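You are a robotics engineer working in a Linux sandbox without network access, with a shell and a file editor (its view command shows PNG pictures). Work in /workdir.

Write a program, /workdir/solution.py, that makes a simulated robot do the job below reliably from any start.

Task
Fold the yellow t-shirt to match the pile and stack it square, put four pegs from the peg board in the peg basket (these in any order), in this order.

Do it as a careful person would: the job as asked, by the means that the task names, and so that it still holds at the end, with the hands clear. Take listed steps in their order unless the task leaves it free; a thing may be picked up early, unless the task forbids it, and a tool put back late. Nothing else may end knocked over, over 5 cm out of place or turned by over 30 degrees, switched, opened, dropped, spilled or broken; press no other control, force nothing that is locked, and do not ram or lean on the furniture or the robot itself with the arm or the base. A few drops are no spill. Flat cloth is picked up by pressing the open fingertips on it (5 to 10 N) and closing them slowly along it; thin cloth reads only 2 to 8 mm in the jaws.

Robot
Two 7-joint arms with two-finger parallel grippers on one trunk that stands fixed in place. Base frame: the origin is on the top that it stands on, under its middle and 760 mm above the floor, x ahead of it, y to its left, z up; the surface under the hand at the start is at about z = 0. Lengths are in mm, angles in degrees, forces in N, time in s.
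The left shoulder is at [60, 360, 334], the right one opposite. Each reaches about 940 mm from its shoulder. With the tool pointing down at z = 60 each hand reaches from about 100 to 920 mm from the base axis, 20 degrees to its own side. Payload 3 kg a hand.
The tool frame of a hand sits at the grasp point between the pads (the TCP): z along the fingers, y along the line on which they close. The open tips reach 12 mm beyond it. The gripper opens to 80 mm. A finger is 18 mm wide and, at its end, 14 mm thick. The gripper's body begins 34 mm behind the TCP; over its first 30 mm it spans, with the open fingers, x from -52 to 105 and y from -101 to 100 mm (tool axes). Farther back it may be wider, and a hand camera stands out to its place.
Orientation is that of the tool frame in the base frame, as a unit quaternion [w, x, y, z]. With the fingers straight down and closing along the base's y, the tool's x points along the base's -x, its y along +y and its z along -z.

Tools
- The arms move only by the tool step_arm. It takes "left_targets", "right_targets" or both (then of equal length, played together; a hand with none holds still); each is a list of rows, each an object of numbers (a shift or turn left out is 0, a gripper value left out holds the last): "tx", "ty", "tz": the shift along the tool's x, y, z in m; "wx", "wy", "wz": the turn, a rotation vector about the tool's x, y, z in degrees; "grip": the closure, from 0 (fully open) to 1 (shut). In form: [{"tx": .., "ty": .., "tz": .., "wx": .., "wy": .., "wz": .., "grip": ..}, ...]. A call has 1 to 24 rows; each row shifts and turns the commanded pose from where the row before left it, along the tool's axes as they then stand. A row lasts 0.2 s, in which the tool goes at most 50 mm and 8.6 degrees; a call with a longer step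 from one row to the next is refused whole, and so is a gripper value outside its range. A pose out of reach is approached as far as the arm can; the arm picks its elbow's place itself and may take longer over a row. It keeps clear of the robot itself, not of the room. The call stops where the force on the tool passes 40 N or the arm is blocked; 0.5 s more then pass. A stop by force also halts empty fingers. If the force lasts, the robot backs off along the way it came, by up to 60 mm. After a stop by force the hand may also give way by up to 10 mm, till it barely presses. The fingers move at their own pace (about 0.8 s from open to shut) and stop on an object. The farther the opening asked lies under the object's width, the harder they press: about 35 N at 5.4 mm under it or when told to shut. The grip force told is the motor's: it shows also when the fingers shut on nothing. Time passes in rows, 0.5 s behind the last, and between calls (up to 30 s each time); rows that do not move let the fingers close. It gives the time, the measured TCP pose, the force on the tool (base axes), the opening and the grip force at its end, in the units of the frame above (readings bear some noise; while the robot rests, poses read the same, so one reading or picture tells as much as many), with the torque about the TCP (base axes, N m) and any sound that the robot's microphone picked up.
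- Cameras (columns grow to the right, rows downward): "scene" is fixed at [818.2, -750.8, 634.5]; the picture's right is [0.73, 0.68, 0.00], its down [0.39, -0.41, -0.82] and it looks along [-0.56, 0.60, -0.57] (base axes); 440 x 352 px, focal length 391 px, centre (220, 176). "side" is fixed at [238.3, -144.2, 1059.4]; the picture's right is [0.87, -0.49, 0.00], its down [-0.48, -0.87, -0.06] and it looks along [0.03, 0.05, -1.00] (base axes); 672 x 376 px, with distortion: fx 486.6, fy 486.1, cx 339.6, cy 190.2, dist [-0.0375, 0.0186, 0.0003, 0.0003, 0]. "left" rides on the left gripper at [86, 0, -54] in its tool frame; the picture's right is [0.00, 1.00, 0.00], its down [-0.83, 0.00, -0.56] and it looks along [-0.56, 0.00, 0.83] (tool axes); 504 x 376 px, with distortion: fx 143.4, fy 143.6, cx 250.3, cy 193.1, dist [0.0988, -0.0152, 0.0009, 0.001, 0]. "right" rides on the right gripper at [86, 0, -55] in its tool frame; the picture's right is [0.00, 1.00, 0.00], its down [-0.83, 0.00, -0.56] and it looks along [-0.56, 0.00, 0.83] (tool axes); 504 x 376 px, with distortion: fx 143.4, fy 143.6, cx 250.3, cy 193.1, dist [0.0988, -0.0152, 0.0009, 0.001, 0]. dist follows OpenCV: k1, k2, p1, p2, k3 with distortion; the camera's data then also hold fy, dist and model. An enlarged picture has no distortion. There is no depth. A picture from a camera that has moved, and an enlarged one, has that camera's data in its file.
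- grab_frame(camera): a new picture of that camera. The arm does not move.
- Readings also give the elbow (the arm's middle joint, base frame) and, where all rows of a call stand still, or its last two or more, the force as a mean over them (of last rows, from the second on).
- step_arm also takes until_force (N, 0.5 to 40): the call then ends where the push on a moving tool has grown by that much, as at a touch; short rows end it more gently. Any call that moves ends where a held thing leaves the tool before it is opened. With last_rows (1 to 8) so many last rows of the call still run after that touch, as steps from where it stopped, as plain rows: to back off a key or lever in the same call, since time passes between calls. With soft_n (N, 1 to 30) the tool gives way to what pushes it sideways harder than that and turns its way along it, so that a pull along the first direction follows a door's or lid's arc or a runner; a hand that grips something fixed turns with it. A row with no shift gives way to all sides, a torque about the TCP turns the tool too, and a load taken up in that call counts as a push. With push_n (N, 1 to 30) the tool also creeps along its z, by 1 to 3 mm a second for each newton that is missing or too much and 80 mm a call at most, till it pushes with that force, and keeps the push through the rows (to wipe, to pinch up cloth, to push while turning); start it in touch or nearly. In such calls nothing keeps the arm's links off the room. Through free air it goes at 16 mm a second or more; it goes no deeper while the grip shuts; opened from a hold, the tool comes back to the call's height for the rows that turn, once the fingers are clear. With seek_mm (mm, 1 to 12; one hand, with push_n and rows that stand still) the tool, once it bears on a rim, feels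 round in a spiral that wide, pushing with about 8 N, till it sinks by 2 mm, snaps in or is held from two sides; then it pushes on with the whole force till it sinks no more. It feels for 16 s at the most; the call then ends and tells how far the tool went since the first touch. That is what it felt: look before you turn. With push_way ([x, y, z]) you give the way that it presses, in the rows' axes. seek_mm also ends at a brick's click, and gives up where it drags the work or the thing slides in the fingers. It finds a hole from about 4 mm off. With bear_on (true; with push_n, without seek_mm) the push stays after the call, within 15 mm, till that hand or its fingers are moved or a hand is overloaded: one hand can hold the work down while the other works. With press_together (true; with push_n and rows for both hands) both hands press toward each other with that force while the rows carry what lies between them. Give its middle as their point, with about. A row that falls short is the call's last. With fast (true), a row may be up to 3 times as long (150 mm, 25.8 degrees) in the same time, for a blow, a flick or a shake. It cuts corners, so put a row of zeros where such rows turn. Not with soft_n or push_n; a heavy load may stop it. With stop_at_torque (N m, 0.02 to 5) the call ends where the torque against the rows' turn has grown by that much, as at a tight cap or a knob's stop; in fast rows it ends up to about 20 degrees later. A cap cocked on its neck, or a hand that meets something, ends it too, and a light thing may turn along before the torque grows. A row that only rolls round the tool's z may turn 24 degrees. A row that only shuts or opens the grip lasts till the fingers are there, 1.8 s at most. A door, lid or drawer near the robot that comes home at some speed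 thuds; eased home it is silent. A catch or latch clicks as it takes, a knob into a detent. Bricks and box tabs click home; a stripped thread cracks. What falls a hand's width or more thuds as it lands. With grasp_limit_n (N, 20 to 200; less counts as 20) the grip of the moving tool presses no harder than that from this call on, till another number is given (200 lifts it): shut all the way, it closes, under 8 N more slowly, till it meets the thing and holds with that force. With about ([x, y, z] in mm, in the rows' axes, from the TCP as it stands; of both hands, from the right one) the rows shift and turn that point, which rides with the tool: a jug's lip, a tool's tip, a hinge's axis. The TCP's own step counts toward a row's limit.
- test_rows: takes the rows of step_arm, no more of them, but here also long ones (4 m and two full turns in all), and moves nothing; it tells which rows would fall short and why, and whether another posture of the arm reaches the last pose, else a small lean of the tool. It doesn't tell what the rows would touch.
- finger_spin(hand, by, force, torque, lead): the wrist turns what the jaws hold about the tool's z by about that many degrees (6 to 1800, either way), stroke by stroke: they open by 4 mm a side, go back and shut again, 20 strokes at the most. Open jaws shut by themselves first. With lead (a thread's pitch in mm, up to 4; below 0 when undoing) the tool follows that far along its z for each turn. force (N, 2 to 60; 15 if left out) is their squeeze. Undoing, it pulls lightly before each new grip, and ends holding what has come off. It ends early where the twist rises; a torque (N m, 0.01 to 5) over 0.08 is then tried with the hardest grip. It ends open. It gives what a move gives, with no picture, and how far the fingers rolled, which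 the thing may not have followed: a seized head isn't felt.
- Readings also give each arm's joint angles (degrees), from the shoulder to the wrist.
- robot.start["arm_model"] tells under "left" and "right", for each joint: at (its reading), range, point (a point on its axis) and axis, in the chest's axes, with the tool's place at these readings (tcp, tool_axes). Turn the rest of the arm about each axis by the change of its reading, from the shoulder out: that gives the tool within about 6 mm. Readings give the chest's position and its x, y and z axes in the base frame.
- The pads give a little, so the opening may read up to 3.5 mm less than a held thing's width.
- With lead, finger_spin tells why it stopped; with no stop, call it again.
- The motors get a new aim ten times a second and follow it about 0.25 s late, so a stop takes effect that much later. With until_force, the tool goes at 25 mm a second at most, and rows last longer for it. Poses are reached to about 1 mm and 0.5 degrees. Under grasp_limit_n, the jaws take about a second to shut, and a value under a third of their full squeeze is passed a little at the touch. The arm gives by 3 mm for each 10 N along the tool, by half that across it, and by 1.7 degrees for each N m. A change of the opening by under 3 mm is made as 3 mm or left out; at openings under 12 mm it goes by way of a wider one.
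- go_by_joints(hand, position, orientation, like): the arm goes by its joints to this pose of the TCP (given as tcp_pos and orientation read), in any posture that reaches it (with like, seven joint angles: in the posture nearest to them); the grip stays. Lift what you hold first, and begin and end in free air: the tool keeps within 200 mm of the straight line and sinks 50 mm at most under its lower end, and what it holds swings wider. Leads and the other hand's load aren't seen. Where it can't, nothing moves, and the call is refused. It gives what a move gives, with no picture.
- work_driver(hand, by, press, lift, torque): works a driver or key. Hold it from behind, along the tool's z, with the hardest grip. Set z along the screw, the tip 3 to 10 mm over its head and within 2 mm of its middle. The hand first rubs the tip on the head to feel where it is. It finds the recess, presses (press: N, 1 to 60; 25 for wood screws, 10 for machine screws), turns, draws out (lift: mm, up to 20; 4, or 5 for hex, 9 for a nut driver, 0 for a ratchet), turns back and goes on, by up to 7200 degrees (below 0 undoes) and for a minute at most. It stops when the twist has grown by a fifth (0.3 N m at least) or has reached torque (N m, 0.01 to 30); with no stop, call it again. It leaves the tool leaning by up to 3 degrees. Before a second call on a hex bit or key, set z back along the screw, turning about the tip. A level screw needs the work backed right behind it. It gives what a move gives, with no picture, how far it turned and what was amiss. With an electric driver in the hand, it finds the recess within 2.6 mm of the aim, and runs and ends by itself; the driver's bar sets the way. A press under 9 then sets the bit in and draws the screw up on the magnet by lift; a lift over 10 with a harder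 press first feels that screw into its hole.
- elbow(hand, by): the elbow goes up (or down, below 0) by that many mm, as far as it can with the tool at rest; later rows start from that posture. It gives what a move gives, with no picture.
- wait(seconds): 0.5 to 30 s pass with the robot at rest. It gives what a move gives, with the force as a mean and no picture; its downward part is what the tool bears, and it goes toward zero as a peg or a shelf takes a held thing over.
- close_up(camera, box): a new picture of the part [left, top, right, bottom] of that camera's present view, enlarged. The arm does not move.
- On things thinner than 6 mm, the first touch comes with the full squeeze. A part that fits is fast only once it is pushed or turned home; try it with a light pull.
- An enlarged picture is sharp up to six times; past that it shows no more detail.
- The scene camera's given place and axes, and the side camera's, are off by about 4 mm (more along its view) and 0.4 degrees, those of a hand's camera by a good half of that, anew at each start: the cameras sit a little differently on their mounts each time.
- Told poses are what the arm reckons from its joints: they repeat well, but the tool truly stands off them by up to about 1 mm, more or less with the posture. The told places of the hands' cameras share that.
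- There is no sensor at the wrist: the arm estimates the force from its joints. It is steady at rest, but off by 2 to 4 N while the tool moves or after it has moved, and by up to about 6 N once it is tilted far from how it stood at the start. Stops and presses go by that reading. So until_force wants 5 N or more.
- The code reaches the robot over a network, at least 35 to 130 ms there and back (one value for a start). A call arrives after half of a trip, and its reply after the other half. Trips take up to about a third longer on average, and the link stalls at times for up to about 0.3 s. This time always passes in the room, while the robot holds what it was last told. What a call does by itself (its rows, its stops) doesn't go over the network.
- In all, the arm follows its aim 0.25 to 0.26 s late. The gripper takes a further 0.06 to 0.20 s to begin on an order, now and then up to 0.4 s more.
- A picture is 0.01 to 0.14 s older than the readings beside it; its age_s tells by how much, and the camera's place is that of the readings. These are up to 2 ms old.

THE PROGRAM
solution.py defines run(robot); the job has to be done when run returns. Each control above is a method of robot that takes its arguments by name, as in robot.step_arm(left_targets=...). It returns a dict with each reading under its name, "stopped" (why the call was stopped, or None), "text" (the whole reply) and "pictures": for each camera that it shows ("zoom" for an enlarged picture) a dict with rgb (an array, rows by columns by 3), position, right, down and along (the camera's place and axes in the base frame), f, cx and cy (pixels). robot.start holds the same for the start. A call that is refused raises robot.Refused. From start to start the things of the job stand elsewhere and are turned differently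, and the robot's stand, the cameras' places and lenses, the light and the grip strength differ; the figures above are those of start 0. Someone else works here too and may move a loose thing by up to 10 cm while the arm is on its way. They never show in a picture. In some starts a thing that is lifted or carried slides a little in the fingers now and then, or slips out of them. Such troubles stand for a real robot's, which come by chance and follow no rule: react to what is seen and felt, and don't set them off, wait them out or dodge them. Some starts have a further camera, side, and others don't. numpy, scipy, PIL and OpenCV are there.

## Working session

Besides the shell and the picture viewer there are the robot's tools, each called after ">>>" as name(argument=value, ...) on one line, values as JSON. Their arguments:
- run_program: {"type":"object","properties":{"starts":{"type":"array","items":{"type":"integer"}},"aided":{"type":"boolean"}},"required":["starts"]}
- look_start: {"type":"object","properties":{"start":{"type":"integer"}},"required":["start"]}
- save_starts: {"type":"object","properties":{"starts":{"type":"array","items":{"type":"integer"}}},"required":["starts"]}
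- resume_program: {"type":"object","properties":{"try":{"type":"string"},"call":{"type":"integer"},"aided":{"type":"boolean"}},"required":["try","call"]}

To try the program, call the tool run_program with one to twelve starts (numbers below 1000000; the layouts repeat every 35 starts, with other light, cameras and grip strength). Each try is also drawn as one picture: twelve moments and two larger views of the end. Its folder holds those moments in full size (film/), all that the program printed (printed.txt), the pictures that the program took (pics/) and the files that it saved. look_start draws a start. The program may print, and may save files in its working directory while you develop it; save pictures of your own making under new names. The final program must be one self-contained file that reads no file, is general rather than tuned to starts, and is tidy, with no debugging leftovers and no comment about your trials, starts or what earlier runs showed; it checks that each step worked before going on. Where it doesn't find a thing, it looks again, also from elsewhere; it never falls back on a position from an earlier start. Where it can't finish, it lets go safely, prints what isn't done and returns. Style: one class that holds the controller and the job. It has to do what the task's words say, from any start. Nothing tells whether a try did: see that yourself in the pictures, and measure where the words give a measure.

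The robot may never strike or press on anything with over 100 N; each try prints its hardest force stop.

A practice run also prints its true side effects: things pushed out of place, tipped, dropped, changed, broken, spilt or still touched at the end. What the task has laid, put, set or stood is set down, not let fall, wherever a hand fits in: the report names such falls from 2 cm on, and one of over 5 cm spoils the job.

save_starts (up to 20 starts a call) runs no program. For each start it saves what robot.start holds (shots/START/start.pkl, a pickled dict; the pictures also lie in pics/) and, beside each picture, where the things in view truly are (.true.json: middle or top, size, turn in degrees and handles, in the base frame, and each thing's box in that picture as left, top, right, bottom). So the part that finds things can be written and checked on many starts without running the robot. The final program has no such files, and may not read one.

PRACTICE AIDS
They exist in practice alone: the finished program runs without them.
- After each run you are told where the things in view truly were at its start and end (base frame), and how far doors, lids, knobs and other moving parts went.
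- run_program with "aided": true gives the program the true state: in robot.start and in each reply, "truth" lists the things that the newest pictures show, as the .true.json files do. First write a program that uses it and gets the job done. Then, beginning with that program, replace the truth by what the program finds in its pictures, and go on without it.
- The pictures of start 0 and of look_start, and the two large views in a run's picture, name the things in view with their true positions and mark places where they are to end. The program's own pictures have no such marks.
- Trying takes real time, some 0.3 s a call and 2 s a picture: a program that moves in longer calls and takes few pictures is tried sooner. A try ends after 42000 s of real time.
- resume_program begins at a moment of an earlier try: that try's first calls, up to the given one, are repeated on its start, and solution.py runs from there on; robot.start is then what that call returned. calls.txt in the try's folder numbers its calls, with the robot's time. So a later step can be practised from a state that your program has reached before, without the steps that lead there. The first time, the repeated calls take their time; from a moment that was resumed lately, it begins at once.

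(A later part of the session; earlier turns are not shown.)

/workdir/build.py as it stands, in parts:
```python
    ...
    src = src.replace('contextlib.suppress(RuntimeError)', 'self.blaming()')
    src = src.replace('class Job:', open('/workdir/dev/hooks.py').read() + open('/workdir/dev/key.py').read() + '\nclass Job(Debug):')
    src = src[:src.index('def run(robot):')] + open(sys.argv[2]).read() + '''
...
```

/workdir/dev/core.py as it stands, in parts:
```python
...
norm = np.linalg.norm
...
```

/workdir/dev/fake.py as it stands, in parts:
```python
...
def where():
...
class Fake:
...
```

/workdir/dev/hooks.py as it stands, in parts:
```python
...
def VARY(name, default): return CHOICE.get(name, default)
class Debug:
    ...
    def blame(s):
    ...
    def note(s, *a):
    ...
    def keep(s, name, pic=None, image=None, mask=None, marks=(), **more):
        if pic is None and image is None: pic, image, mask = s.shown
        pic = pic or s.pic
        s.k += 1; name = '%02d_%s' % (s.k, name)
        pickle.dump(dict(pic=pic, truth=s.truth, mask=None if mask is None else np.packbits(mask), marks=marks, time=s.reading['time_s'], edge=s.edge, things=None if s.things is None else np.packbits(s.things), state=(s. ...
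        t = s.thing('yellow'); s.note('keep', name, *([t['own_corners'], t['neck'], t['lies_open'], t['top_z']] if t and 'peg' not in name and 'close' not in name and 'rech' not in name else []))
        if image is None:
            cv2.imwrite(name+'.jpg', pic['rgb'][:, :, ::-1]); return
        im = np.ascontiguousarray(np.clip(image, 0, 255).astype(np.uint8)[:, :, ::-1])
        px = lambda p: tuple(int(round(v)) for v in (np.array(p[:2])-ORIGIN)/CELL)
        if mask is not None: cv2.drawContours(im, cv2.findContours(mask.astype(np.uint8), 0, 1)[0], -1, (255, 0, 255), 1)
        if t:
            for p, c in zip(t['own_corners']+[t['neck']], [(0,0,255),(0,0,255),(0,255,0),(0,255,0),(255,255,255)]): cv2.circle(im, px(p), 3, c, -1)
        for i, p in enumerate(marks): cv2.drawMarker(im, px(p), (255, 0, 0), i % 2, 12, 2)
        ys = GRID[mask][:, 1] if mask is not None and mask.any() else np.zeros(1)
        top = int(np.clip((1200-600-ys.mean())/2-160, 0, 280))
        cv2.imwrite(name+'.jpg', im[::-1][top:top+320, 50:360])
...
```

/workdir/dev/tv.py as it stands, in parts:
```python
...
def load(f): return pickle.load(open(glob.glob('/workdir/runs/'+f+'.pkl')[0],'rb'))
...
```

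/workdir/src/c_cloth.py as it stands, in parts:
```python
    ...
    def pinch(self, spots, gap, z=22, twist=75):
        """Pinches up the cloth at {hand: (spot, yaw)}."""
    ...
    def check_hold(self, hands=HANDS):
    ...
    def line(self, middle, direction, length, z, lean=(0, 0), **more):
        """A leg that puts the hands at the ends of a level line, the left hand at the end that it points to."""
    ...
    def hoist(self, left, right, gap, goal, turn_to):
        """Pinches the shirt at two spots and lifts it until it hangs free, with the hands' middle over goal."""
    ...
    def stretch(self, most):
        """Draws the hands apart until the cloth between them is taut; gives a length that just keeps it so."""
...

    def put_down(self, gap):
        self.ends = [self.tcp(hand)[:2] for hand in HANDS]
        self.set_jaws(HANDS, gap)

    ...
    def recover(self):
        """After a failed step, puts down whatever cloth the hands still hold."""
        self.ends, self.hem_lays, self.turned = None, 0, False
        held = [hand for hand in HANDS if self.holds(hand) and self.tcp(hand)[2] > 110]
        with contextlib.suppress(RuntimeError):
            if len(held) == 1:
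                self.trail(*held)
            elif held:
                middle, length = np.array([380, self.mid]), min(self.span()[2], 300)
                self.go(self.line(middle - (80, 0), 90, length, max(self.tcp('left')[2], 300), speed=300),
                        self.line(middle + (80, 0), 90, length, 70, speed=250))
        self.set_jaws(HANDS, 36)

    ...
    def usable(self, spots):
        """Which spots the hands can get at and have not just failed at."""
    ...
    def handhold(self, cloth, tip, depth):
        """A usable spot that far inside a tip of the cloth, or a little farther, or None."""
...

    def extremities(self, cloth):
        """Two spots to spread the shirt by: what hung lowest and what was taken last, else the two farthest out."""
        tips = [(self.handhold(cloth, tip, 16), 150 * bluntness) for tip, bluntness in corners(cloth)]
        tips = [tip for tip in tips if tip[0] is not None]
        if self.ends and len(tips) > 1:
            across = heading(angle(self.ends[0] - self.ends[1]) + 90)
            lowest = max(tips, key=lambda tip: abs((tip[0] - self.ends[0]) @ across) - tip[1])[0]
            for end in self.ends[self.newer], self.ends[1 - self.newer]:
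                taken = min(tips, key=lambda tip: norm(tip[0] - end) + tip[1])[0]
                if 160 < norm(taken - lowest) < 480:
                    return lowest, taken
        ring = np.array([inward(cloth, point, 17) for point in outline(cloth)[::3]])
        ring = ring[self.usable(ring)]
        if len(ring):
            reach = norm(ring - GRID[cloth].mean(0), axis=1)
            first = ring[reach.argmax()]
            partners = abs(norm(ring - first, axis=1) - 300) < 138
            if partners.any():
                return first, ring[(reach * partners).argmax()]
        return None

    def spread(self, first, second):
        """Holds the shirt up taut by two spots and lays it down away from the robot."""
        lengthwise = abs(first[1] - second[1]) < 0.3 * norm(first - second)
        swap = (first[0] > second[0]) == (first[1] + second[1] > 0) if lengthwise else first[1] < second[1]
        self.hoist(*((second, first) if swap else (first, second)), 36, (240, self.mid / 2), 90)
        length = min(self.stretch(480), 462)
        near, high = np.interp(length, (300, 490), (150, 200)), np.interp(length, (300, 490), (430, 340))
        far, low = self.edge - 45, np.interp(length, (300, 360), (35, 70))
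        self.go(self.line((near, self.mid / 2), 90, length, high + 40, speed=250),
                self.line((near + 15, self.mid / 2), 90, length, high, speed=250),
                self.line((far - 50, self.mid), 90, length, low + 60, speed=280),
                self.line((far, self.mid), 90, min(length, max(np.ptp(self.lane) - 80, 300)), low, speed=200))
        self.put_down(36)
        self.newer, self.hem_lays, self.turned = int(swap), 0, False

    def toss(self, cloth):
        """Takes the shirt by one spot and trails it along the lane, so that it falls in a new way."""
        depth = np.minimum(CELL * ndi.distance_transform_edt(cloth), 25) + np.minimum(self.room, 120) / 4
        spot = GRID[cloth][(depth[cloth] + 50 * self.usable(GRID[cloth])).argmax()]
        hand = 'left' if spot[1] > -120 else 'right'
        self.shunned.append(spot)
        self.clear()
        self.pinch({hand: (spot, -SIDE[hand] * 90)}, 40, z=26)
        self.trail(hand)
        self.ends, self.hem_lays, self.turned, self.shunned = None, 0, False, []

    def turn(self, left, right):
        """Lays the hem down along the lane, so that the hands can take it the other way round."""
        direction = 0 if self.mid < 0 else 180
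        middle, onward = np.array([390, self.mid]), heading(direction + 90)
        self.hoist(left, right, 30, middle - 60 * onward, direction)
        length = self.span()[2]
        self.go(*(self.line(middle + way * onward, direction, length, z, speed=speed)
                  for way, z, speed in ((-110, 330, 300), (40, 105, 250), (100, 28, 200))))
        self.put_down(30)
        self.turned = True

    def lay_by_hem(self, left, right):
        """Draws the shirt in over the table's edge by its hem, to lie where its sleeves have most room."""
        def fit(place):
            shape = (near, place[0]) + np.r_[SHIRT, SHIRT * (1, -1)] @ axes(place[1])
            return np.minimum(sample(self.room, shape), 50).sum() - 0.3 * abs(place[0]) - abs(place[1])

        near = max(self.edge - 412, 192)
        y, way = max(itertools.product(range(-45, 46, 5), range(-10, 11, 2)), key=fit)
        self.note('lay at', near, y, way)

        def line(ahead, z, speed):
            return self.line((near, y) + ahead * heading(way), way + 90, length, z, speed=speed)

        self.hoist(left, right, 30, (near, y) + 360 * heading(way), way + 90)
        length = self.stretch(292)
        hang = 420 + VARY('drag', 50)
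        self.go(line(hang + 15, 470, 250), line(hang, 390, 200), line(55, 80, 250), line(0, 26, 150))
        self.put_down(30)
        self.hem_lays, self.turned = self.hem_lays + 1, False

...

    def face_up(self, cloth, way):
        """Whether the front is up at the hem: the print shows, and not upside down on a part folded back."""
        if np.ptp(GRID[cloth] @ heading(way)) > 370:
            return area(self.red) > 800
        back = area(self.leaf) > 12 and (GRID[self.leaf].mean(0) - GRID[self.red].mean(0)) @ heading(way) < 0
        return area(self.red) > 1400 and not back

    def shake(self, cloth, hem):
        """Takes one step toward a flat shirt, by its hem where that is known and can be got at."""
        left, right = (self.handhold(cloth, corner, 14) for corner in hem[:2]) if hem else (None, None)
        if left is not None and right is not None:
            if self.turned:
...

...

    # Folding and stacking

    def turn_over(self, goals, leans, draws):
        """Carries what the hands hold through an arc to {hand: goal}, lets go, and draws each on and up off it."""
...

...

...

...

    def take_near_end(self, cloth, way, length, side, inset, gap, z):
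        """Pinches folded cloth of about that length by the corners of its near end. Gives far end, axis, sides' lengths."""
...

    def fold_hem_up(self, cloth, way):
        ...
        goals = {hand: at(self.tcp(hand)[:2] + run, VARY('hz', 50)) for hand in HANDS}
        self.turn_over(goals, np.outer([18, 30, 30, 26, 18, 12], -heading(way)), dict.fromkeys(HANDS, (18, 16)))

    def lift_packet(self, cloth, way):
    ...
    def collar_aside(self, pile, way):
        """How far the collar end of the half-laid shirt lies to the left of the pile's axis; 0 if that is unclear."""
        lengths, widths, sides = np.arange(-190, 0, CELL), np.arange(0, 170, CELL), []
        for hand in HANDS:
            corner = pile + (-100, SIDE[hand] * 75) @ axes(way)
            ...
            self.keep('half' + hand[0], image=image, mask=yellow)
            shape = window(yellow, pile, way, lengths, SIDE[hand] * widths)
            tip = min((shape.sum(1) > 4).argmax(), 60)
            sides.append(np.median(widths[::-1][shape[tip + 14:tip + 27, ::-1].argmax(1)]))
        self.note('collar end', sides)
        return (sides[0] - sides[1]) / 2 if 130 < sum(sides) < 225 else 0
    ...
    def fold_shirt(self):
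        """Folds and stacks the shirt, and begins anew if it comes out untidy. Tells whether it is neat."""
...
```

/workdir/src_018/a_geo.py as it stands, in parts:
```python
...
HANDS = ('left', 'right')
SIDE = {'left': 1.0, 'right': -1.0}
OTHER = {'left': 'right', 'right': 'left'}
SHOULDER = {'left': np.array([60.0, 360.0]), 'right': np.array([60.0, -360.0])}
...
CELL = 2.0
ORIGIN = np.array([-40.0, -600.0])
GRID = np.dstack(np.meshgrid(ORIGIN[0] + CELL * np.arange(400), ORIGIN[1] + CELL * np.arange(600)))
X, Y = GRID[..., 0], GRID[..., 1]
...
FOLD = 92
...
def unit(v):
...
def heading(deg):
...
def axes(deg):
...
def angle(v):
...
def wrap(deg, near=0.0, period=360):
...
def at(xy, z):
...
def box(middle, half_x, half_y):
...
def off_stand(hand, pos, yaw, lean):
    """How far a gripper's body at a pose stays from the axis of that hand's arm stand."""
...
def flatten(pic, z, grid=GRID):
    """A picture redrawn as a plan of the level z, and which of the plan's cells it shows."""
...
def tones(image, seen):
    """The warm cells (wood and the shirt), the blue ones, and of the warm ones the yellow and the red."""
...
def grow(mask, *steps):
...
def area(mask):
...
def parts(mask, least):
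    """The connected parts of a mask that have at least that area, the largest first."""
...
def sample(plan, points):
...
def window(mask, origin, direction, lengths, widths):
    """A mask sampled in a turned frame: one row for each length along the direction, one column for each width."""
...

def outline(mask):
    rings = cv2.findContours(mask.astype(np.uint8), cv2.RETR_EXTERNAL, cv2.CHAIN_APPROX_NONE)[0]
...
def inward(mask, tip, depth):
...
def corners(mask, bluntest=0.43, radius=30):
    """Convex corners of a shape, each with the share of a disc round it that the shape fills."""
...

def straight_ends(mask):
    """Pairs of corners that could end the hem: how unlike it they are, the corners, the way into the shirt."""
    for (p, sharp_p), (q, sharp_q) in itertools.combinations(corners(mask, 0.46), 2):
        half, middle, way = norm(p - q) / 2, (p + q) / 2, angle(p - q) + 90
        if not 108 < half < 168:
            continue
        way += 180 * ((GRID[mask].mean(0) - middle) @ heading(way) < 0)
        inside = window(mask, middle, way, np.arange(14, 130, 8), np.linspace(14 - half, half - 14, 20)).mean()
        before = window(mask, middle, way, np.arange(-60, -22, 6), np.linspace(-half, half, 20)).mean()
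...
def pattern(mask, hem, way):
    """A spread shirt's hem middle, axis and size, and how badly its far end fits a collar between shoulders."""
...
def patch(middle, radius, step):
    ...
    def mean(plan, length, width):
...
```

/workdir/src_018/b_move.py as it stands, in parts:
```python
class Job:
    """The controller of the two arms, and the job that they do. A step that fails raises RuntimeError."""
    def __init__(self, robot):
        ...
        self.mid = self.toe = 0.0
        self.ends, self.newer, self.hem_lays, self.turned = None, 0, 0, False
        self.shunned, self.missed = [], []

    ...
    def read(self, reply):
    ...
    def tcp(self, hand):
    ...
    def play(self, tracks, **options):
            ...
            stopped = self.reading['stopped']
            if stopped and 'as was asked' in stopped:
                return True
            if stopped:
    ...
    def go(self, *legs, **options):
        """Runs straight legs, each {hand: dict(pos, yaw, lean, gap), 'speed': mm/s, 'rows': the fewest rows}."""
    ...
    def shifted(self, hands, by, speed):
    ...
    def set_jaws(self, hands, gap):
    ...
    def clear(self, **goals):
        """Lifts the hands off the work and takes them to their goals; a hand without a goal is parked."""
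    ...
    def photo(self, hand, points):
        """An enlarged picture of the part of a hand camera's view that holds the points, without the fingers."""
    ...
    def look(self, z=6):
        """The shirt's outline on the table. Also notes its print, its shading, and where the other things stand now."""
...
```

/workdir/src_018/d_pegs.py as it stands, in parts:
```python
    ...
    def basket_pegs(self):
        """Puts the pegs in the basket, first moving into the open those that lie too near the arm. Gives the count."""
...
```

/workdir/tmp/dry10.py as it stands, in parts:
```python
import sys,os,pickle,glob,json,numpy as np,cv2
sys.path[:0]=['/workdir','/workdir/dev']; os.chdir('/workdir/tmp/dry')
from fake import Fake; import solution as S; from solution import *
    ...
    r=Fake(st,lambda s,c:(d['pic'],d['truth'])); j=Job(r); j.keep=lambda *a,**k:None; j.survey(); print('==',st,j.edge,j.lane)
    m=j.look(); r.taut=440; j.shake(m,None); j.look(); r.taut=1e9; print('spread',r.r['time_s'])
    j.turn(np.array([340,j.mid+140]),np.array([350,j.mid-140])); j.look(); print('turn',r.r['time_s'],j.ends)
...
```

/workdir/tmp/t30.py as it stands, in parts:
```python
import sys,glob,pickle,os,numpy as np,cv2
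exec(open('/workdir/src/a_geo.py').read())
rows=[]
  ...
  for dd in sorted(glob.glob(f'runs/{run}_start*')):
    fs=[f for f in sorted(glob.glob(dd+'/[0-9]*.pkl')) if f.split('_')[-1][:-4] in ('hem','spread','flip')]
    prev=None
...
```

View /workdir/tmp/o.jpg

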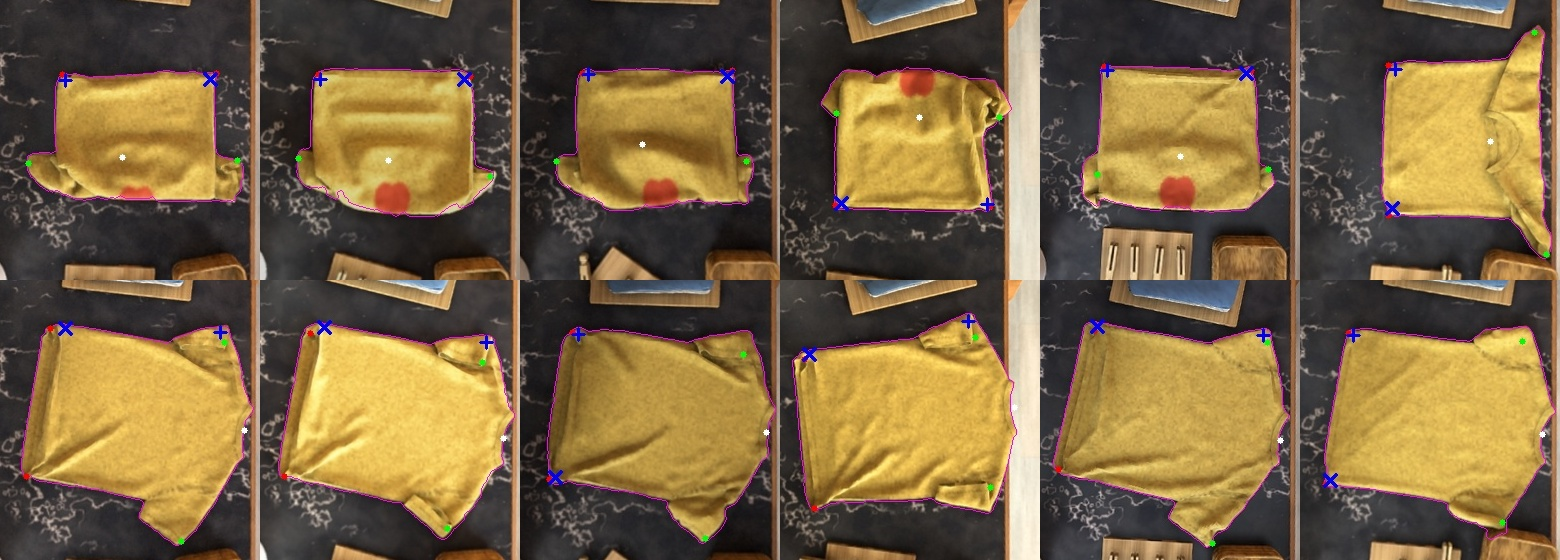

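```bash
cd /workdir; python3 - <<'E'
p='src/b_move.py'; s=open(p).read()
s=s.replace("""        self.ends, self.newer, self.hem_lays, self.turned = None, 0, 0, False
""","""        self.ends, self.last, self.newer, self.ease = None, [], 0, 0
""")
s=s.replace("""            if stopped and 'as was asked' in stopped:
""","""            if stopped and 'until_force' in options and 'the force on the tool' in stopped:
""")
open(p,'w').write(s)

p='src/c_cloth.py'; s=open(p).read()
s=s.replace("""    def put_down(self, gap):
        self.ends = [self.tcp(hand)[:2] for hand in HANDS]
""","""    def put_down(self, gap, step):
        self.ends, self.last = [self.tcp(hand)[:2] for hand in HANDS], [step] + self.last[:1]
""")
s=s.replace("""        self.ends, self.hem_lays, self.turned = None, 0, False
        held""","""        self.ends, self.last = None, []
        held""")
s=s.replace("""        self.ends, self.hem_lays, self.turned, self.shunned = None, 0, False, []
""","""        self.ends, self.last, self.shunned = None, [], []
""")
a=s.index("    def extremities(self, cloth):"); b=s.index("    def toss(self, cloth):")
s=s[:a]+'''    def extremities(self, cloth):
        """Two spots to spread the shirt by: what hung lowest and what was taken last, else the two farthest out."""
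        tips = [(self.handhold(cloth, tip, 16), 150 * bluntness) for tip, bluntness in corners(cloth)]
        tips = [tip for tip in tips if tip[0] is not None]
        if self.ends and len(tips) > 1:
            across = heading(angle(self.ends[0] - self.ends[1]) + 90)
            lowest = max(tips, key=lambda tip: abs((tip[0] - self.ends[0]) @ across) - tip[1])[0]
            for end in self.ends[self.newer], self.ends[1 - self.newer]:
                taken = min(tips, key=lambda tip: norm(tip[0] - end) + tip[1])[0]
                if suits_both_hands(taken - lowest):
                    return lowest, taken
        ring = np.array([inward(cloth, point, 17) for point in outline(cloth)[::3]])
        ring = ring[self.usable(ring)]
        reach = norm(ring - GRID[cloth].mean(0), axis=1)
        pairs = np.where(suits_both_hands(ring[:, None] - ring), 3 * reach[:, None] + reach, 0)
        return ring[list(np.unravel_index(pairs.argmax(), pairs.shape))] if pairs.any() else None

    def sleeves(self, cloth, hem):
        """A spot on each sleeve, or on its shoulder where it is tucked in; first the one that stands out more."""
        ring = outline(cloth)
        v, u = axes(hem['way']) @ (ring - np.mean(hem['corners'], 0)).T
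        reaches = [np.where(v > 0.55 * v.max(), side * u + 0.3 * v, -np.inf) for side in (1, -1)]
        spots = [self.handhold(cloth, ring[reach.argmax()], 16) for reach in sorted(reaches, key=max, reverse=True)]
        return spots if all(spot is not None for spot in spots) and suits_both_hands(spots[0] - spots[1]) else None

    def spread(self, first, second, step):
        """Holds the shirt up taut by two spots and lays it down away from the robot."""
        lengthwise = abs(first[1] - second[1]) < 0.3 * norm(first - second)
        swap = (first[0] > second[0]) == (first[1] + second[1] > 0) if lengthwise else first[1] < second[1]
        self.hoist(*((second, first) if swap else (first, second)), 36, (240, self.mid / 2), 90)
        length = min(self.stretch(480), 462)
        near, high = np.interp(length, (300, 490), (150, 200)), np.interp(length, (300, 490), (430, 340))
        far, low = self.edge - 45, np.interp(length, (300, 360), (35, 70))
        self.go(self.line((near, self.mid / 2), 90, length, high + 40, speed=250),
                self.line((near + 15, self.mid / 2), 90, length, high, speed=250),
                self.line((far - 50, self.mid), 90, length, low + 60, speed=280),
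                self.line((far, self.mid), 90, min(length, max(np.ptp(self.lane) - 80, 300)), low, speed=200))
        self.put_down(36, step)
        self.newer = int(swap)

'''+s[b:]
s=s.replace("""        self.put_down(30)
        self.turned = True
""","""        self.put_down(30, 'turn')
""")
a=s.index("        hang = 420 + VARY('drag', 50)"); b=s.index("    def face_up(self, cloth, way):")
s=s[:a]+'''        legs = line(485, 470, 250), line(470, 390, 200), line(55, 80, 250), line(0, 26, 150)
        try:
            self.go(*legs)
        except RuntimeError:
            self.blame()
            self.check_hold()
            self.go(*legs[2:])
        self.put_down(30, 'lay')

    def find_hem(self, cloth):
        """The likeliest hem: its corners, the way into the shirt, and whether it hung opposite the hands. Or None."""
        found, held = [], self.last[:1] in (['turn'], ['lay'])
        for unlike, p, q, way in straight_ends(cloth):
            if unlike > 0.42:
                continue
            middle = (p + q) / 2
            long = not held and ((GRID[cloth] - middle) @ heading(way)).max() > 335
            shape = pattern(cloth, middle, way) if long else None
            parallel = self.ends and abs(wrap(angle(p - q) - angle(self.ends[0] - self.ends[1]), 0, 180)) < 25
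            from_hands = abs((middle - np.mean(self.ends, 0)) @ heading(way)) if parallel else np.nan
            self.note('pair', p, q, 'unlike %.2f' % unlike, from_hands, shape)
            hem = dict(corners=(p, q), way=way, hung=not held and from_hands > 130)
            if shape and shape['length'] > 345 and shape['width'] < 335 and shape['misfit'] < 7:
                found.append((unlike + shape['misfit'] / 25 - 0.35, hem))
            elif from_hands < 60 if held else hem['hung'] and not (shape and shape['width'] > 345):
                found.append((unlike, hem))
        if held and not found:
            ring = outline(cloth)
            p, q = (ring[norm(ring - end, axis=1).argmin()] for end in self.ends)
            found.append((0, dict(corners=(p, q), way=way_in(cloth, p, q), hung=False)))
        return min(found, key=lambda hem: hem[0])[1] if found else None

    def whole(self, cloth, hem):
        """Whether the shirt has its full width behind a hem, so that the corners are those of its side seams."""
        p, q = hem['corners']
        rows = window(cloth, (p + q) / 2, hem['way'], np.arange(20, 150, 4), np.arange(-200, 200, CELL))
        widths = CELL * rows.sum(1)
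        self.note('whole', norm(p - q), np.median(widths), widths.min())
        return min(norm(p - q) - 272, np.median(widths) - 305, widths.min() - 284) > -2 * self.ease

    def smooth(self, hem):
        """Whether the trunk of a shirt that was laid by its hem has no more than a ridge or two."""
        trunk = np.mean(hem['corners'], 0) + (patch((0, 0), 115, CELL) * (1.28, 1) + (182, 0)) @ axes(hem['way'])
        plain = sample(grow(self.red | self.leaf, 14), trunk) < 0.5
        self.note('smooth', 1000 * np.percentile(sample(self.shading, trunk)[plain], [50, 90, 99]))
        return np.percentile(sample(self.shading, trunk)[plain], 90) < 0.036 + 0.003 * self.ease

'''+s[b:]
a=s.index("    def shake(self, cloth, hem):"); b=s.index("    # Folding and stacking")
s=s[:a]+'''    def shake(self, cloth, hem, true):
        """Takes one step toward a flat shirt: by the hem if that is true, else by the sleeves or by what sticks out."""
        left, right = (self.handhold(cloth, corner, 14) for corner in hem['corners']) if true else (None, None)
        if left is not None and right is not None:
            turned, way = self.last[0] == 'turn', hem['way']
            if turned:
                swap = norm(left - self.ends[0]) < norm(right - self.ends[0])
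            else:
                swap = (heading(angle(left - right) - 90) @ heading(way) < 0) != self.face_up(cloth, way)
            left, right = (right, left) if swap else (left, right)
            self.keep('hem', marks=[left, right], ends=self.ends)
            if turned or abs(wrap(angle(left - right) - 90)) < 108:
                return self.lay_by_hem(left, right)
            return self.turn(right, left)
        spots = self.sleeves(cloth, hem) if hem and self.last[:1] != ['sleeves'] else None
        if spots is not None:
            self.keep('sleeves', marks=spots, ends=self.ends)
            return self.spread(*spots, 'sleeves')
        spots = self.extremities(cloth)
        self.keep('spread', marks=() if spots is None else spots, ends=self.ends)
        return self.toss(cloth) if spots is None or len(self.shunned) > 5 else self.spread(*spots, 'spread')

    def ready(self, shape):
        """Whether a pattern is that of the whole shirt, face down, with its collar away from the robot."""
        self.note('pattern', shape)
        return (area(self.red) < 500 and abs(wrap(shape['way'])) < 22 and 405 - self.ease < shape['length'] < 445
                and shape['misfit'] < 5.5 + 0.1 * self.ease and abs(shape['skew']) < 22 + self.ease)

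    def open_out(self):
        """Works the shirt until it lies ready to fold, asking less of it as time goes by. Gives outline and pattern."""
        for looks in range(VARY('looks', 20)):
            cloth, self.ease = self.look(), max(looks - 7, 0)
            hem = self.find_hem(cloth)
            self.note('look', self.last, 'red', area(self.red), 'leaf', area(self.leaf), 'hem', hem)
            if hem and self.last[:1] == ['lay']:
                true = self.whole(cloth, hem) and self.smooth(hem)
                shape = pattern(cloth, np.mean(hem['corners'], 0), hem['way']) if true else None
                if true and self.ready(shape):
                    return cloth, shape
                true = true and self.last != ['lay', 'lay']
            else:
                true = hem and (self.last[:1] == ['turn'] or hem['hung'] and self.whole(cloth, hem))
            try:
                self.shake(cloth, hem, true)
            except RuntimeError:
                self.blame()
                self.recover()
        raise RuntimeError('the shirt does not come open')

'''+s[b:]
a=s.index("    def turn_over(self"); b=s.index("    def take_near_end(")
s=s[:a]+'''    def turn_over(self, goals, leans):
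        """Carries what the hands hold through an arc to {hand: goal}."""
        starts = {hand: self.tcp(hand)[:2] for hand in goals}

        def place(hand, t):
            run = goals[hand][:2] - starts[hand]
            height = 18 + (goals[hand][2] - 18) * t / np.pi + 0.41 * norm(run) * np.sin(t)
            return at(starts[hand] + run * (1 - np.cos(t)) / 2, height)

        arc = [dict({hand: dict(pos=place(hand, t), lean=lean) for hand in goals}, speed=160)
               for t, lean in zip(np.radians([30, 60, 90, 125, 155, 180]), leans)]
        self.go(*arc[:3])
        self.check_hold(goals)
        self.go(*arc[3:])

    def draw_off(self, shifts):
        """Lets go of the cloth and draws the hands off it by {hand: shift}."""
        self.set_jaws(shifts, 16)
        self.go({hand: dict(pos=self.tcp(hand) + by, lean=self.lean[hand]) for hand, by in shifts.items()}
                | dict(speed=100))

    def draw_in(self, hand, hem, way):
        """Pulls a held sleeve on across the back until that hand's camera shows the fold far enough in."""
        out = SIDE[hand] * heading(way + 90)
        for _ in range(3):
            image, seen = flatten(self.photo(hand, box(hem + 305 * heading(way) + 110 * out, 110, 90)), 12)
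            yellow = parts(grow(tones(image, seen)[2], 2, -4, 2), 2000)
            if not yellow:
                return
            edges = side_edge(yellow[0], hem, way, SIDE[hand], np.arange(220, 390, CELL))
            excess = max(np.percentile(edges, 70), edges.max() - 12) - VARY('fold', FOLD)
            pull = min(2 * excess, (self.tcp(hand)[:2] - hem) @ out + 45)
            self.note('held edge', hand, (self.tcp(hand)[:2] - hem) @ out, edges[::10], 'excess', excess)
            self.keep('held', image=image, mask=yellow[0], frame=(hem, way))
            if pull < 10:
                return
            self.go(self.shifted([hand], at(-pull / 2 * out, 8), 120), self.shifted([hand], at(-pull * out, 0), 120))

    def fold_side(self, hand, cloth, hem, way):
        """Folds in the side toward that hand, which takes the sleeve while the other takes the hem's corner."""
        along, out = heading(way), SIDE[hand] * heading(way + 90)
        for attempt in range(4):
            ring = outline(cloth)
            u, v = (ring - hem) @ out, (ring - hem) @ along
            beyond = u > FOLD + 26
            if not beyond.any():
                return cloth
            beyond &= sample(self.room, ring) > 12 + 16 * attempt
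            spots, low, high = {}, beyond & (v < 200), beyond & (v >= 200)
            if high.any():
                spots[hand] = inward(cloth, ring[high][(u + 0.3 * v)[high].argmax()], 16), way - SIDE[hand] * 90
            if low.any():
                corner = ring[low][(u - 0.5 * v)[low].argmax()] + 16 * along - 7 * out
                corner += np.clip(2 * (202 + 8 * attempt - norm(corner - SHOULDER[hand])), 0, 40) * along
                if all(norm(corner - spot) > 250 for spot, _ in spots.values()):
                    yaws = way + SIDE[hand] * np.array([180, 168, 156, 144])
                    roomy = (yaw for yaw in yaws if off_stand(hand, at(corner, 0), yaw, (0, 0)) > 112)
                    spots[OTHER[hand]] = corner, next(roomy, yaws[-1])
            if not spots:
                break
            self.keep('flip', marks=[spot for spot, _ in spots.values()])
            goals = {}
            for taker, (spot, _) in spots.items():
                flap = (spot - hem) @ out - FOLD
                if taker == hand:
                    run, height = max(2 * flap - min(VARY('slack', 66), 0.7 * flap), 50), 40
                else:
                    taper = np.interp((spot - hem) @ along, (60, 160), (50, 0))
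                    run, height = np.clip(118, 2 * flap - 8, 2 * flap + taper), 30
                goals[taker] = at(spot - run * out, height)
            try:
                if len(spots) == 1:
                    self.clear()
                self.pinch(spots, 30)
                self.turn_over(goals, np.outer([5, 10, 16, 20, 20, 20], out))
                if hand in spots:
                    self.draw_in(hand, hem, way)
                self.draw_off({taker: at(-18 * out, 16) if taker == hand else at(-32 * out, 5) for taker in spots})
            except RuntimeError:
                self.blame()
                self.set_jaws(HANDS, 30)
            cloth = self.look(12)
            self.note('free edge', hand, side_edge(cloth, hem, way, SIDE[hand], np.arange(220, 390, 20)), 'low', side_edge(cloth, hem, way, SIDE[hand], np.arange(20, 220, 40)))
        if ((outline(cloth) - hem) @ out).max() > FOLD + 30:
            raise RuntimeError('a side does not stay folded in')
        return cloth

'''+s[b:]
s=s.replace("""        self.turn_over(goals, np.outer([18, 30, 30, 26, 18, 12], -heading(way)), dict.fromkeys(HANDS, (18, 16)))
""","""        self.turn_over(goals, np.outer([18, 30, 30, 26, 18, 12], -heading(way)))
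        self.draw_off(dict.fromkeys(HANDS, at(18 * unit(run), 16)))
""")
s=s.replace("""        lengths, widths, sides = np.arange(-190, 0, CELL), np.arange(0, 170, CELL), []
""","""        lengths, sides = np.arange(-190, 0, CELL), []
""")
s=s.replace("""            shape = window(yellow, pile, way, lengths, SIDE[hand] * widths)
            tip = min((shape.sum(1) > 4).argmax(), 60)
            sides.append(np.median(widths[::-1][shape[tip + 14:tip + 27, ::-1].argmax(1)]))
""","""            edges = side_edge(yellow, pile, way, SIDE[hand], lengths)
            tip = min((edges > 8).argmax(), 60)
            sides.append(np.median(edges[tip + 14:tip + 27]))
""")
open(p,'w').write(s)

p='src/a_geo.py'; s=open(p).read()
s=s.replace('''def outline(mask):''','''def side_edge(mask, origin, direction, side, lengths):
    """How far a shape reaches to the left (1) or right (-1) of a line, at each length along it."""
    widths = np.arange(0, 180, CELL)
    return (window(mask, origin, direction, lengths, side * widths) * widths).max(1)


def outline(mask):''')
s=s.replace('''def straight_ends(mask):''','''def suits_both_hands(between):
    """Whether the two hands can take spots that lie so far from each other."""
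    return ((abs(between[..., 1]) > 125) & (norm(between, axis=-1) > 160)
            | (norm(between, axis=-1) > 225)) & (norm(between, axis=-1) < 480)


def way_in(mask, p, q):
    """The direction in which a shape lies, square to the line between two points of its outline."""
    way = angle(p - q) + 90
    return way + 180 * ((GRID[mask].mean(0) - p) @ heading(way) < 0)


def straight_ends(mask):''')
s=s.replace('''        half, middle, way = norm(p - q) / 2, (p + q) / 2, angle(p - q) + 90
        if not 108 < half < 168:
            continue
        way += 180 * ((GRID[mask].mean(0) - middle) @ heading(way) < 0)
''','''        half, middle, way = norm(p - q) / 2, (p + q) / 2, way_in(mask, p, q)
        if not 108 < half < 168:
            continue
''')
open(p,'w').write(s)
p='dev/hooks.py'; s=open(p).read()
s=s.replace("state=(s.newer, s.hem_lays, s.turned, s.shunned, s.mid)","state=(s.newer, s.last, s.ease, s.shunned, s.mid)")
open(p,'w').write(s)
E
grep -n -E "hem_lays|turned|self.flat" src/*.py
# all two-hand pinches so far: which geometries failed
cat runs/01[4-8]_start*/log.txt | python3 -c "
import sys,re
L=sys.stdin.read().split('\n'); out=[]
for i,l in enumerate(L):
    m=re.match(r'\[.*?\] pinch \d+ L (\S+) (\S+) 1[34]\d \((\S+) (\S+) (\S+)\).* R (\S+) (\S+) 1[34]\d \((\S+) (\S+) (\S+)\)',l)
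    if m:
        v=[float(x) for x in m.groups()]; dx=v[0]+v[2]-v[5]-v[7]; dy=v[1]+v[3]-v[6]-v[8]; d=(dx*dx+dy*dy)**.5
        bad=any('TROUBLE' in x and ('cannot' in x or 'blocked' in x or 'short' in x) for x in L[i+1:i+10])
        if dy<135 and (d<240 or bad): out.append((int(d),int(dx),int(dy),int((v[1]+v[6])/2),'BAD' if bad else ''))
print(sorted(out))"
```

```text
src/a_geo.py:68:    """Tool axes for fingers that point down, turned by yaw and leaning toward the level vector lean."""
src/a_geo.py:157:    """A mask sampled in a turned frame: one row for each length along the direction, one column for each width."""
src/c_cloth.py:269:            turned, way = self.last[0] == 'turn', hem['way']
src/c_cloth.py:270:            if turned:
src/c_cloth.py:276:            if turned or abs(wrap(angle(left - right) - 90)) < 108:
[(104, 0, 104, 1, ''), (117, -6, 117, -4, ''), (122, 31, 119, 7, ''), (123, -34, 119, -17, ''), (124, 2, 124, -5, ''), (124, 12, 124, 3, ''), (127, 9, 127, 30, ''), (128, 10, 128, -36, ''), (129, -21, 128, -9, ''), (129, -16, 129, -5, ''), (129, 17, 128, -24, ''), (130, -36, 125, -15, ''), (130, 11, 130, -36, ''), (130, 13, 130, 3, ''), (131, -8, 131, -1, ''), (131, 16, 131, -50, ''), (131, 63, 115, 35, ''), (132, 22, 131, 7, ''), (133, -30, 130, -8, ''), (133, -26, 131, -6, ''), (133, -21, 132, -8, ''), (133, -21, 132, -5, ''), (133, 1, 133, -18, ''), (133, 17, 132, -69, ''), (133, 27, 131, -49, ''), (134, -25, 132, -7, ''), (134, -11, 134, -2, ''), (134, -7, 134, -15, ''), (134, 0, 134, 42, ''), (134, 4, 134, -15, ''), (134, 37, 129, 9, ''), (135, -26, 133, -7, ''), (135, -25, 133, -8, ''), (135, -20, 134, -16, ''), (135, 41, 129, 11, ''), (136, -35, 132, -11, ''), (137, -33, 133, -9, ''), (138, -38, 133, -13, ''), (141, -56, 130, -22, ''), (141,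 76, 119, 49, ''), (142, -55, 131, -19, ''), (143, -61, 130, -27, ''), (143, 56, 132, 35, ''), (144, -60, 131, -30, ''), (144, -59, 132, -47, ''), (145, -63, 131, -52, ''), (150, 77, 129, 26, ''), (151, 72, 133, 31, ''), (151, 75, 132, 57, 'BAD'), (151, 77, 130, 40, ''), (155, 80, 133, 49, ''), (155, 85, 130, 43, ''), (159, -159, 2, 94, 'BAD'), (159, 89, 132, 56, ''), (162, 95, 132, 46, ''), (175, -113, 134, -37, ''), (177, -174, -33, 32, 'BAD'), (177, -117, 134, 62, ''), (179, -150, 98, -28, 'BAD'), (183, 140, 119, -77, ''), (183, 141, 117, -96, ''), (190, -156, 110, -119, ''), (196, -196, 3, 48, ''), (199, -199, 13, 175, ''), (201, 197, -44, -48, ''), (203, -187, 79, 55, ''), (205, 166, 121, -100, ''), (206, -159, 132, -56, ''), (206, 200, -53, -136, ''), (208, -190, 85, -92, 'BAD'), (209, 181, 106, 166, ''), (210, -210, 19, 129, ''), (212, 212, -7, -132, ''), (214, 178, 119, -73, ''), (222, 222, 7, 80, 'BAD'), (225, -218, 58, -233, 'BAD'), (231, 231, 3, 162, ''), (236, -236, -5, 35, ''), (236, -229, 60, -227, ''), (238, 234, -44, 174, ''), (303, 293, 79, 240, 'BAD'), (304, 295, 77, 240, 'BAD'), (307, 297, 81, 239, 'BAD'), (314, 306, 71, 237, 'BAD'), (330, 325, 60, 231, 'BAD'), (331, 326, 58, 231, 'BAD')]
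```

```bash
cd /workdir; python3 - <<'E'
p='src/a_geo.py'; s=open(p).read()
s=s.replace('''    return ((abs(between[..., 1]) > 125) & (norm(between, axis=-1) > 160)
            | (norm(between, axis=-1) > 225)) & (norm(between, axis=-1) < 480)
''','''    distance = norm(between, axis=-1)
    return (distance > np.where(abs(between[..., 1]) > 115, 160, 198)) & (distance < 480)
''')
open(p,'w').write(s)
p='src/c_cloth.py'; s=open(p).read()
s=s.replace("3 * reach[:, None] + reach","100 * reach[:, None] + reach")
open(p,'w').write(s)
E
cat > dev/v19.py <<'E'
def variant(st):
    return dict(attempts=2,looks=14,size=36,out=30)
def main(j):
    try:
        j.note('RESULT', j.fold_shirt())
    except RuntimeError: j.blame()
    if time.time()-j.t0<4500: print('pegs',j.basket_pegs())
    j.clear()
E
python3 build.py dev dev/v19.py; cat > tmp/t31.py <<'E'
# replay the decisions of open_out on saved looks
import sys,os,glob,pickle,numpy as np,cv2
sys.path[:0]=['/workdir','/workdir/dev']; os.chdir('/workdir/tmp/dry')
from fake import Fake; import solution as S; from solution import *
class Done(Exception): pass
ims=[]
for run in sys.argv[1:]:
  for dd in sorted(glob.glob(f'/workdir/runs/{run}_start*')):
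    st=int(dd.split('start')[1]); prev=None; line=[]
    for f in sorted(glob.glob(dd+'/[0-9]*.pkl')):
        k=f.split('_')[-1][:-4]
        if k not in ('hem','spread','flip'): prev=k; continue
        if k=='flip' and prev=='flip': continue
        d=pickle.load(open(f,'rb')); pk=prev; prev=k
        j=Job(Fake(0)); j.note=lambda *a:None; j.keep=lambda *a,**k:None
        j.edge=d['edge']; j.things=np.unpackbits(d['things'])[:X.size].reshape(X.shape)>0; j.mid=d['state'][4]; j.newer=d['state'][0]
        j.overhead=lambda *a:d['pic']
        j.ends=d.get('ends')
        if k=='flip':
            import re
            log=open(dd+'/log.txt').read(); pd=[l for l in log[:log.index('keep '+os.path.basename(f)[:-4])].split('\n') if 'put_down' in l][-1]
            m=re.search(r'L (\S+) (\S+) .* R (\S+) (\S+) ',pd); j.ends=[np.array([float(m[1]),float(m[2])]),np.array([float(m[3]),float(m[4])])]
        j.last=['turn'] if d['state'][2] else ['lay'] if d['state'][1] else ['spread'] if j.ends else []
        res=[]
        def rec(name):
            def g(*a): res.append((name if name!='spread' else a[2],a[:2])); raise Done
            return g
        j.lay_by_hem=rec('lay'); j.turn=rec('turn'); j.spread=rec('spread'); j.toss=rec('toss')
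        try: j.open_out(); res.append(('READY',()))
        except Done: pass
        name,marks=res[0]; same=len(marks)==len(d['marks'])==2 and min(norm(np.array(marks)-d['marks']),norm(np.array(marks)[::-1]-d['marks']))<5
        line.append(os.path.basename(f)[:-4]+'>'+name+('=' if same else ''))
        if name=='sleeves':
            im=cv2.imread(f[:-3]+'jpg'); m=np.unpackbits(d['mask'])[:X.size].reshape(X.shape)>0; top=int(np.clip((600-GRID[m][:,1].mean())/2-160,0,280))
            for i,p in enumerate(marks):
                c=(p-ORIGIN)/CELL; cv2.circle(im,(int(c[0]-50),int(599-c[1]-top)),9,(255,255,255),3-2*i)
            im=cv2.resize(im,None,fx=.55,fy=.55,interpolation=cv2.INTER_AREA); cv2.putText(im,run[1:]+'/%d '%st+os.path.basename(f)[:2],(3,12),0,.45,(0,255,0),1); ims.append(im)
    print(run,st,*line)
while len(ims)%9: ims.append(ims[0]*0)
cv2.imwrite('/workdir/tmp/o.jpg',np.vstack([np.hstack(ims[i:i+9]) for i in range(0,len(ims),9)]))
E
time python3 tmp/t31.py 017 018
```

```text
1401 lines
017 1 02_spread>spread= 03_hem>lay= 04_flip>READY 16_spread>spread= 17_hem>sleeves 18_spread>sleeves 19_hem>sleeves
017 12 02_spread>spread= 03_spread>spread= 04_hem>sleeves 05_flip>READY
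017 18 02_spread>spread= 03_spread>spread= 04_spread>spread= 05_spread>spread= 06_hem>lay= 07_flip>READY 19_spread>spread= 20_spread>spread= 21_hem>sleeves 22_hem>lay= 23_spread>sleeves 24_hem>lay= 25_flip>READY
017 19 02_spread>spread= 03_hem>sleeves 04_hem>turn= 05_hem>lay= 06_flip>READY
017 21 02_spread>spread= 03_spread>spread= 04_spread>spread= 05_spread>spread= 06_hem>lay= 07_spread>spread= 08_spread>spread= 09_spread>spread= 10_hem>lay= 11_hem>turn=
017 26 02_spread>spread= 03_spread>spread= 04_hem>sleeves 05_flip>spread
017 28 02_spread>spread= 03_hem>turn= 04_hem>lay= 05_flip>READY
017 3 02_spread>spread= 03_hem>lay= 04_flip>READY
017 34 02_spread>spread= 03_hem>lay= 04_flip>READY
017 5 02_spread>spread= 03_spread>spread= 04_spread>sleeves 05_spread>spread 06_spread>spread 07_spread>spread 08_spread>spread 09_spread>sleeves 10_spread>sleeves 11_spread>sleeves
017 7 02_spread>spread= 03_spread>spread= 04_hem>sleeves 05_flip>sleeves
017 9 02_spread>spread= 03_spread>spread= 04_spread>spread= 05_spread>spread= 06_hem>lay= 07_hem>turn= 08_hem>lay= 09_flip>READY
018 0 02_spread>spread= 03_hem>turn= 04_hem>lay= 05_flip>READY
018 1 02_spread>spread= 03_hem>lay= 04_flip>READY
018 10 02_spread>spread= 03_spread>spread= 04_spread>spread= 05_spread>spread= 06_hem>lay= 07_hem>READY 08_flip>READY
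018 11 02_spread>spread= 03_spread>spread= 04_hem>sleeves 05_spread>sleeves 06_spread>sleeves 07_hem>lay= 08_hem>turn= 09_hem>lay= 10_flip>READY
018 2 02_spread>spread= 03_hem>turn= 04_hem>lay= 05_hem>sleeves 06_flip>sleeves 16_spread>spread= 17_spread>spread= 18_hem>sleeves 19_hem>sleeves 20_spread>sleeves 21_hem>lay= 22_spread>spread= 23_spread>spread 24_hem>lay= 25_flip>READY
018 21 02_spread>spread= 03_hem>sleeves 04_hem>sleeves 05_flip>sleeves 10_spread>spread= 11_hem>sleeves 12_hem>sleeves 13_hem>sleeves 14_hem>sleeves 15_spread>sleeves 16_hem>sleeves 17_hem>sleeves 18_flip>sleeves
018 4 02_spread>spread= 03_spread>spread= 04_hem>sleeves 05_spread>spread= 06_hem>sleeves 07_hem>sleeves 08_hem>sleeves 09_flip>sleeves 30_spread>spread= 31_spread>spread= 32_spread>spread= 33_spread>spread= 34_hem>lay= 35_hem>turn= 36_hem>lay= 37_flip>sleeves
018 5 02_spread>spread= 03_spread>spread= 04_spread>sleeves 05_spread>spread= 06_hem>sleeves 07_flip>READY 21_spread>spread= 22_spread>spread= 23_spread>spread= 24_hem>sleeves 25_flip>READY
018 6 02_spread>spread= 03_hem>sleeves 04_hem>sleeves 05_hem>sleeves 06_flip>sleeves 18_spread>spread= 19_spread>spread 20_spread>spread= 21_hem>sleeves 22_hem>sleeves 23_hem>lay= 24_flip>READY
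018 7 02_spread>spread= 03_hem>sleeves 04_hem>sleeves 05_hem>lay= 06_flip>sleeves 19_spread>spread 20_spread>spread= 21_spread>spread 22_spread>spread= 23_spread>spread= 24_hem>sleeves 25_hem>sleeves 26_flip>sleeves
018 8 02_spread>spread= 03_hem>turn= 04_hem>lay= 05_flip>READY
018 9 02_spread>spread= 03_spread>spread= 04_hem>sleeves 05_hem>sleeves 06_hem>sleeves 07_flip>sleeves 19_spread>spread= 20_spread>spread= 21_spread>spread= 22_spread>spread= 23_spread>spread= 24_hem>spread= 25_spread>spread 26_spread>spread= 27_hem>sleeves 28_hem>lay= 29_flip>sleeves
real	1m20.489s
user	1m5.097s
sys	0m3.397s
```

View /workdir/tmp/o.jpg

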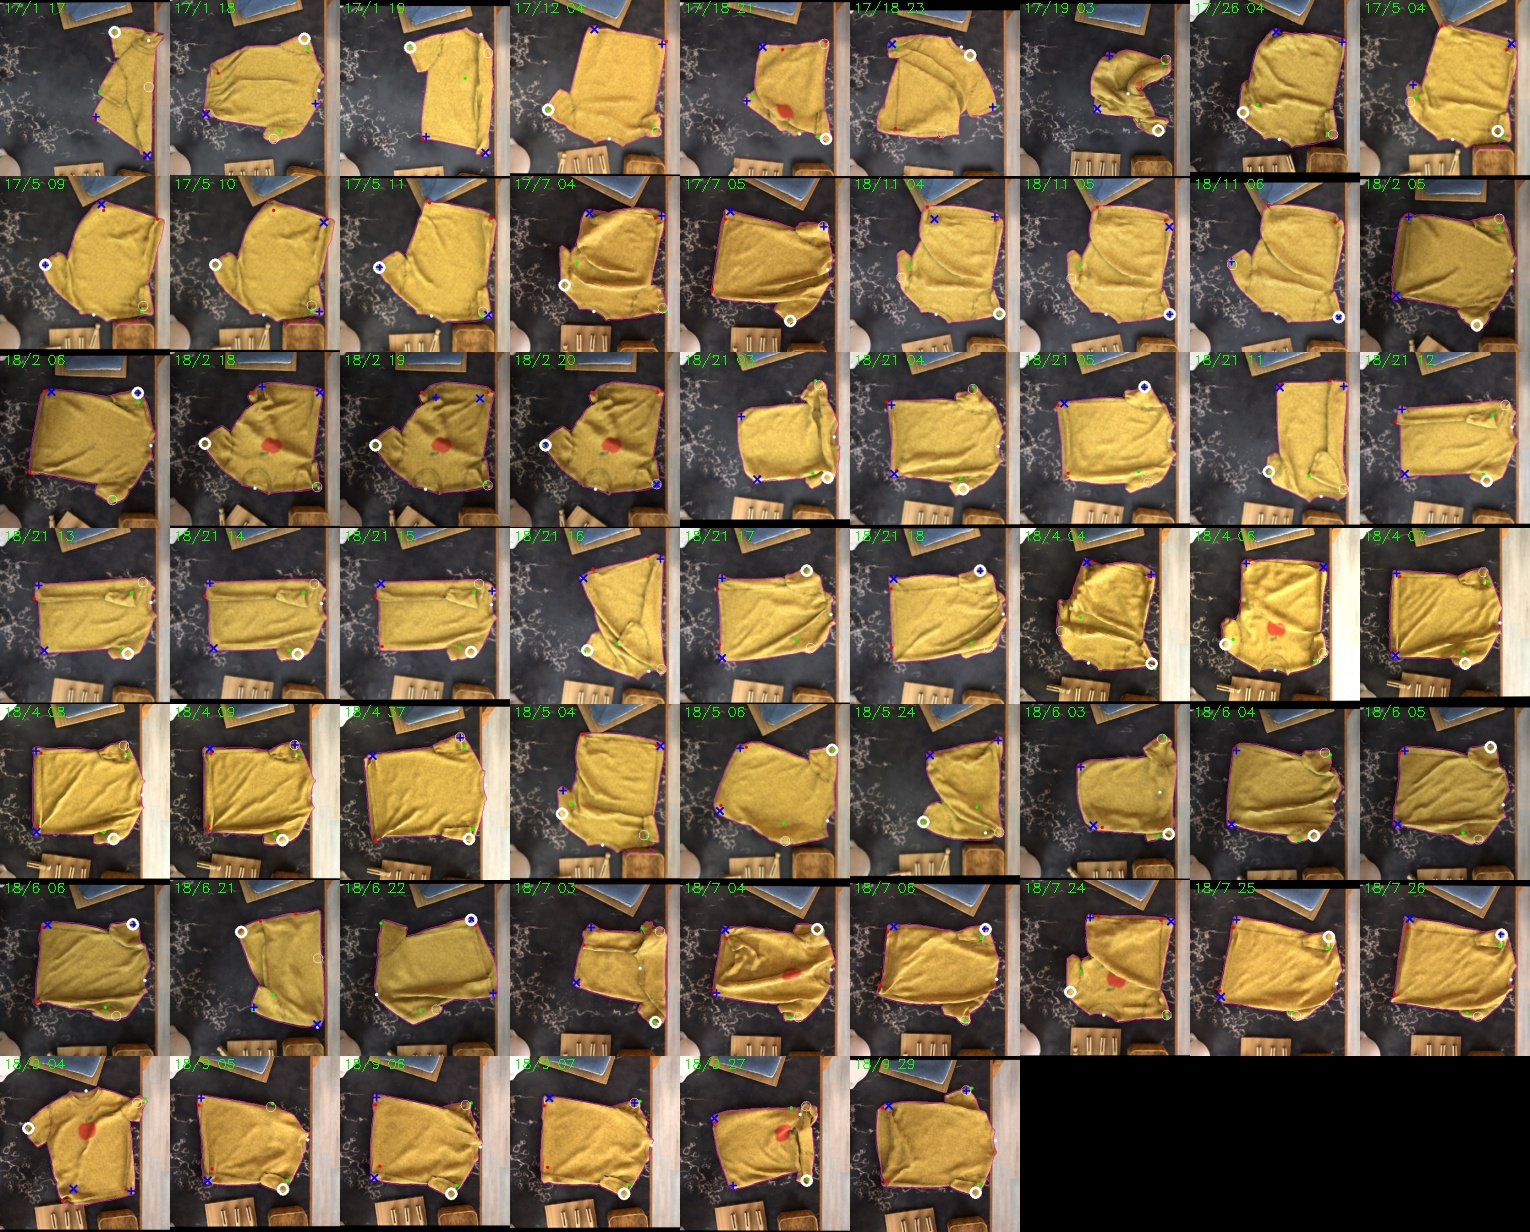

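```bash
cd /workdir; sed -i 's/j.shake(m,None)/j.shake(m,None,False)/' tmp/dry10.py; python3 tmp/dry10.py 2>&1 | grep -v JOINTS | tail -22; rm -rf src_019; cp -r src src_019
```

```text
== 9 572.0 (np.float64(-168.0), np.float64(244.0))
Traceback (most recent call last):
  File "/workdir/tmp/dry10.py", line 11, in <module>
    m=j.look(); r.taut=440; j.shake(m,None,False); j.look(); r.taut=1e9; print('spread',r.r['time_s'])
                            ~~~~~~~^^^^^^^^^^^^^^
  File "/workdir/solution.py", line 927, in shake
    return self.toss(cloth) if spots is None or len(self.shunned) > 5 else self.spread(*spots, 'spread')
                                                                           ~~~~~~~~~~~^^^^^^^^^^^^^^^^^^
  File "/workdir/solution.py", line 807, in spread
    length = min(self.stretch(480), 462)
                 ~~~~~~~~~~~~^^^^^
  File "/workdir/solution.py", line 734, in stretch
    taut = self.go(self.line(middle, direction, most, self.tcp('left')[2], speed=25), until_force=5)
  File "/workdir/solution.py", line 491, in go
    return self.play(tracks, **options)
           ~~~~~~~~~^^^^^^^^^^^^^^^^^^^
  File "/workdir/solution.py", line 468, in play
    raise RuntimeError(stopped)
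RuntimeError: as was asked
```

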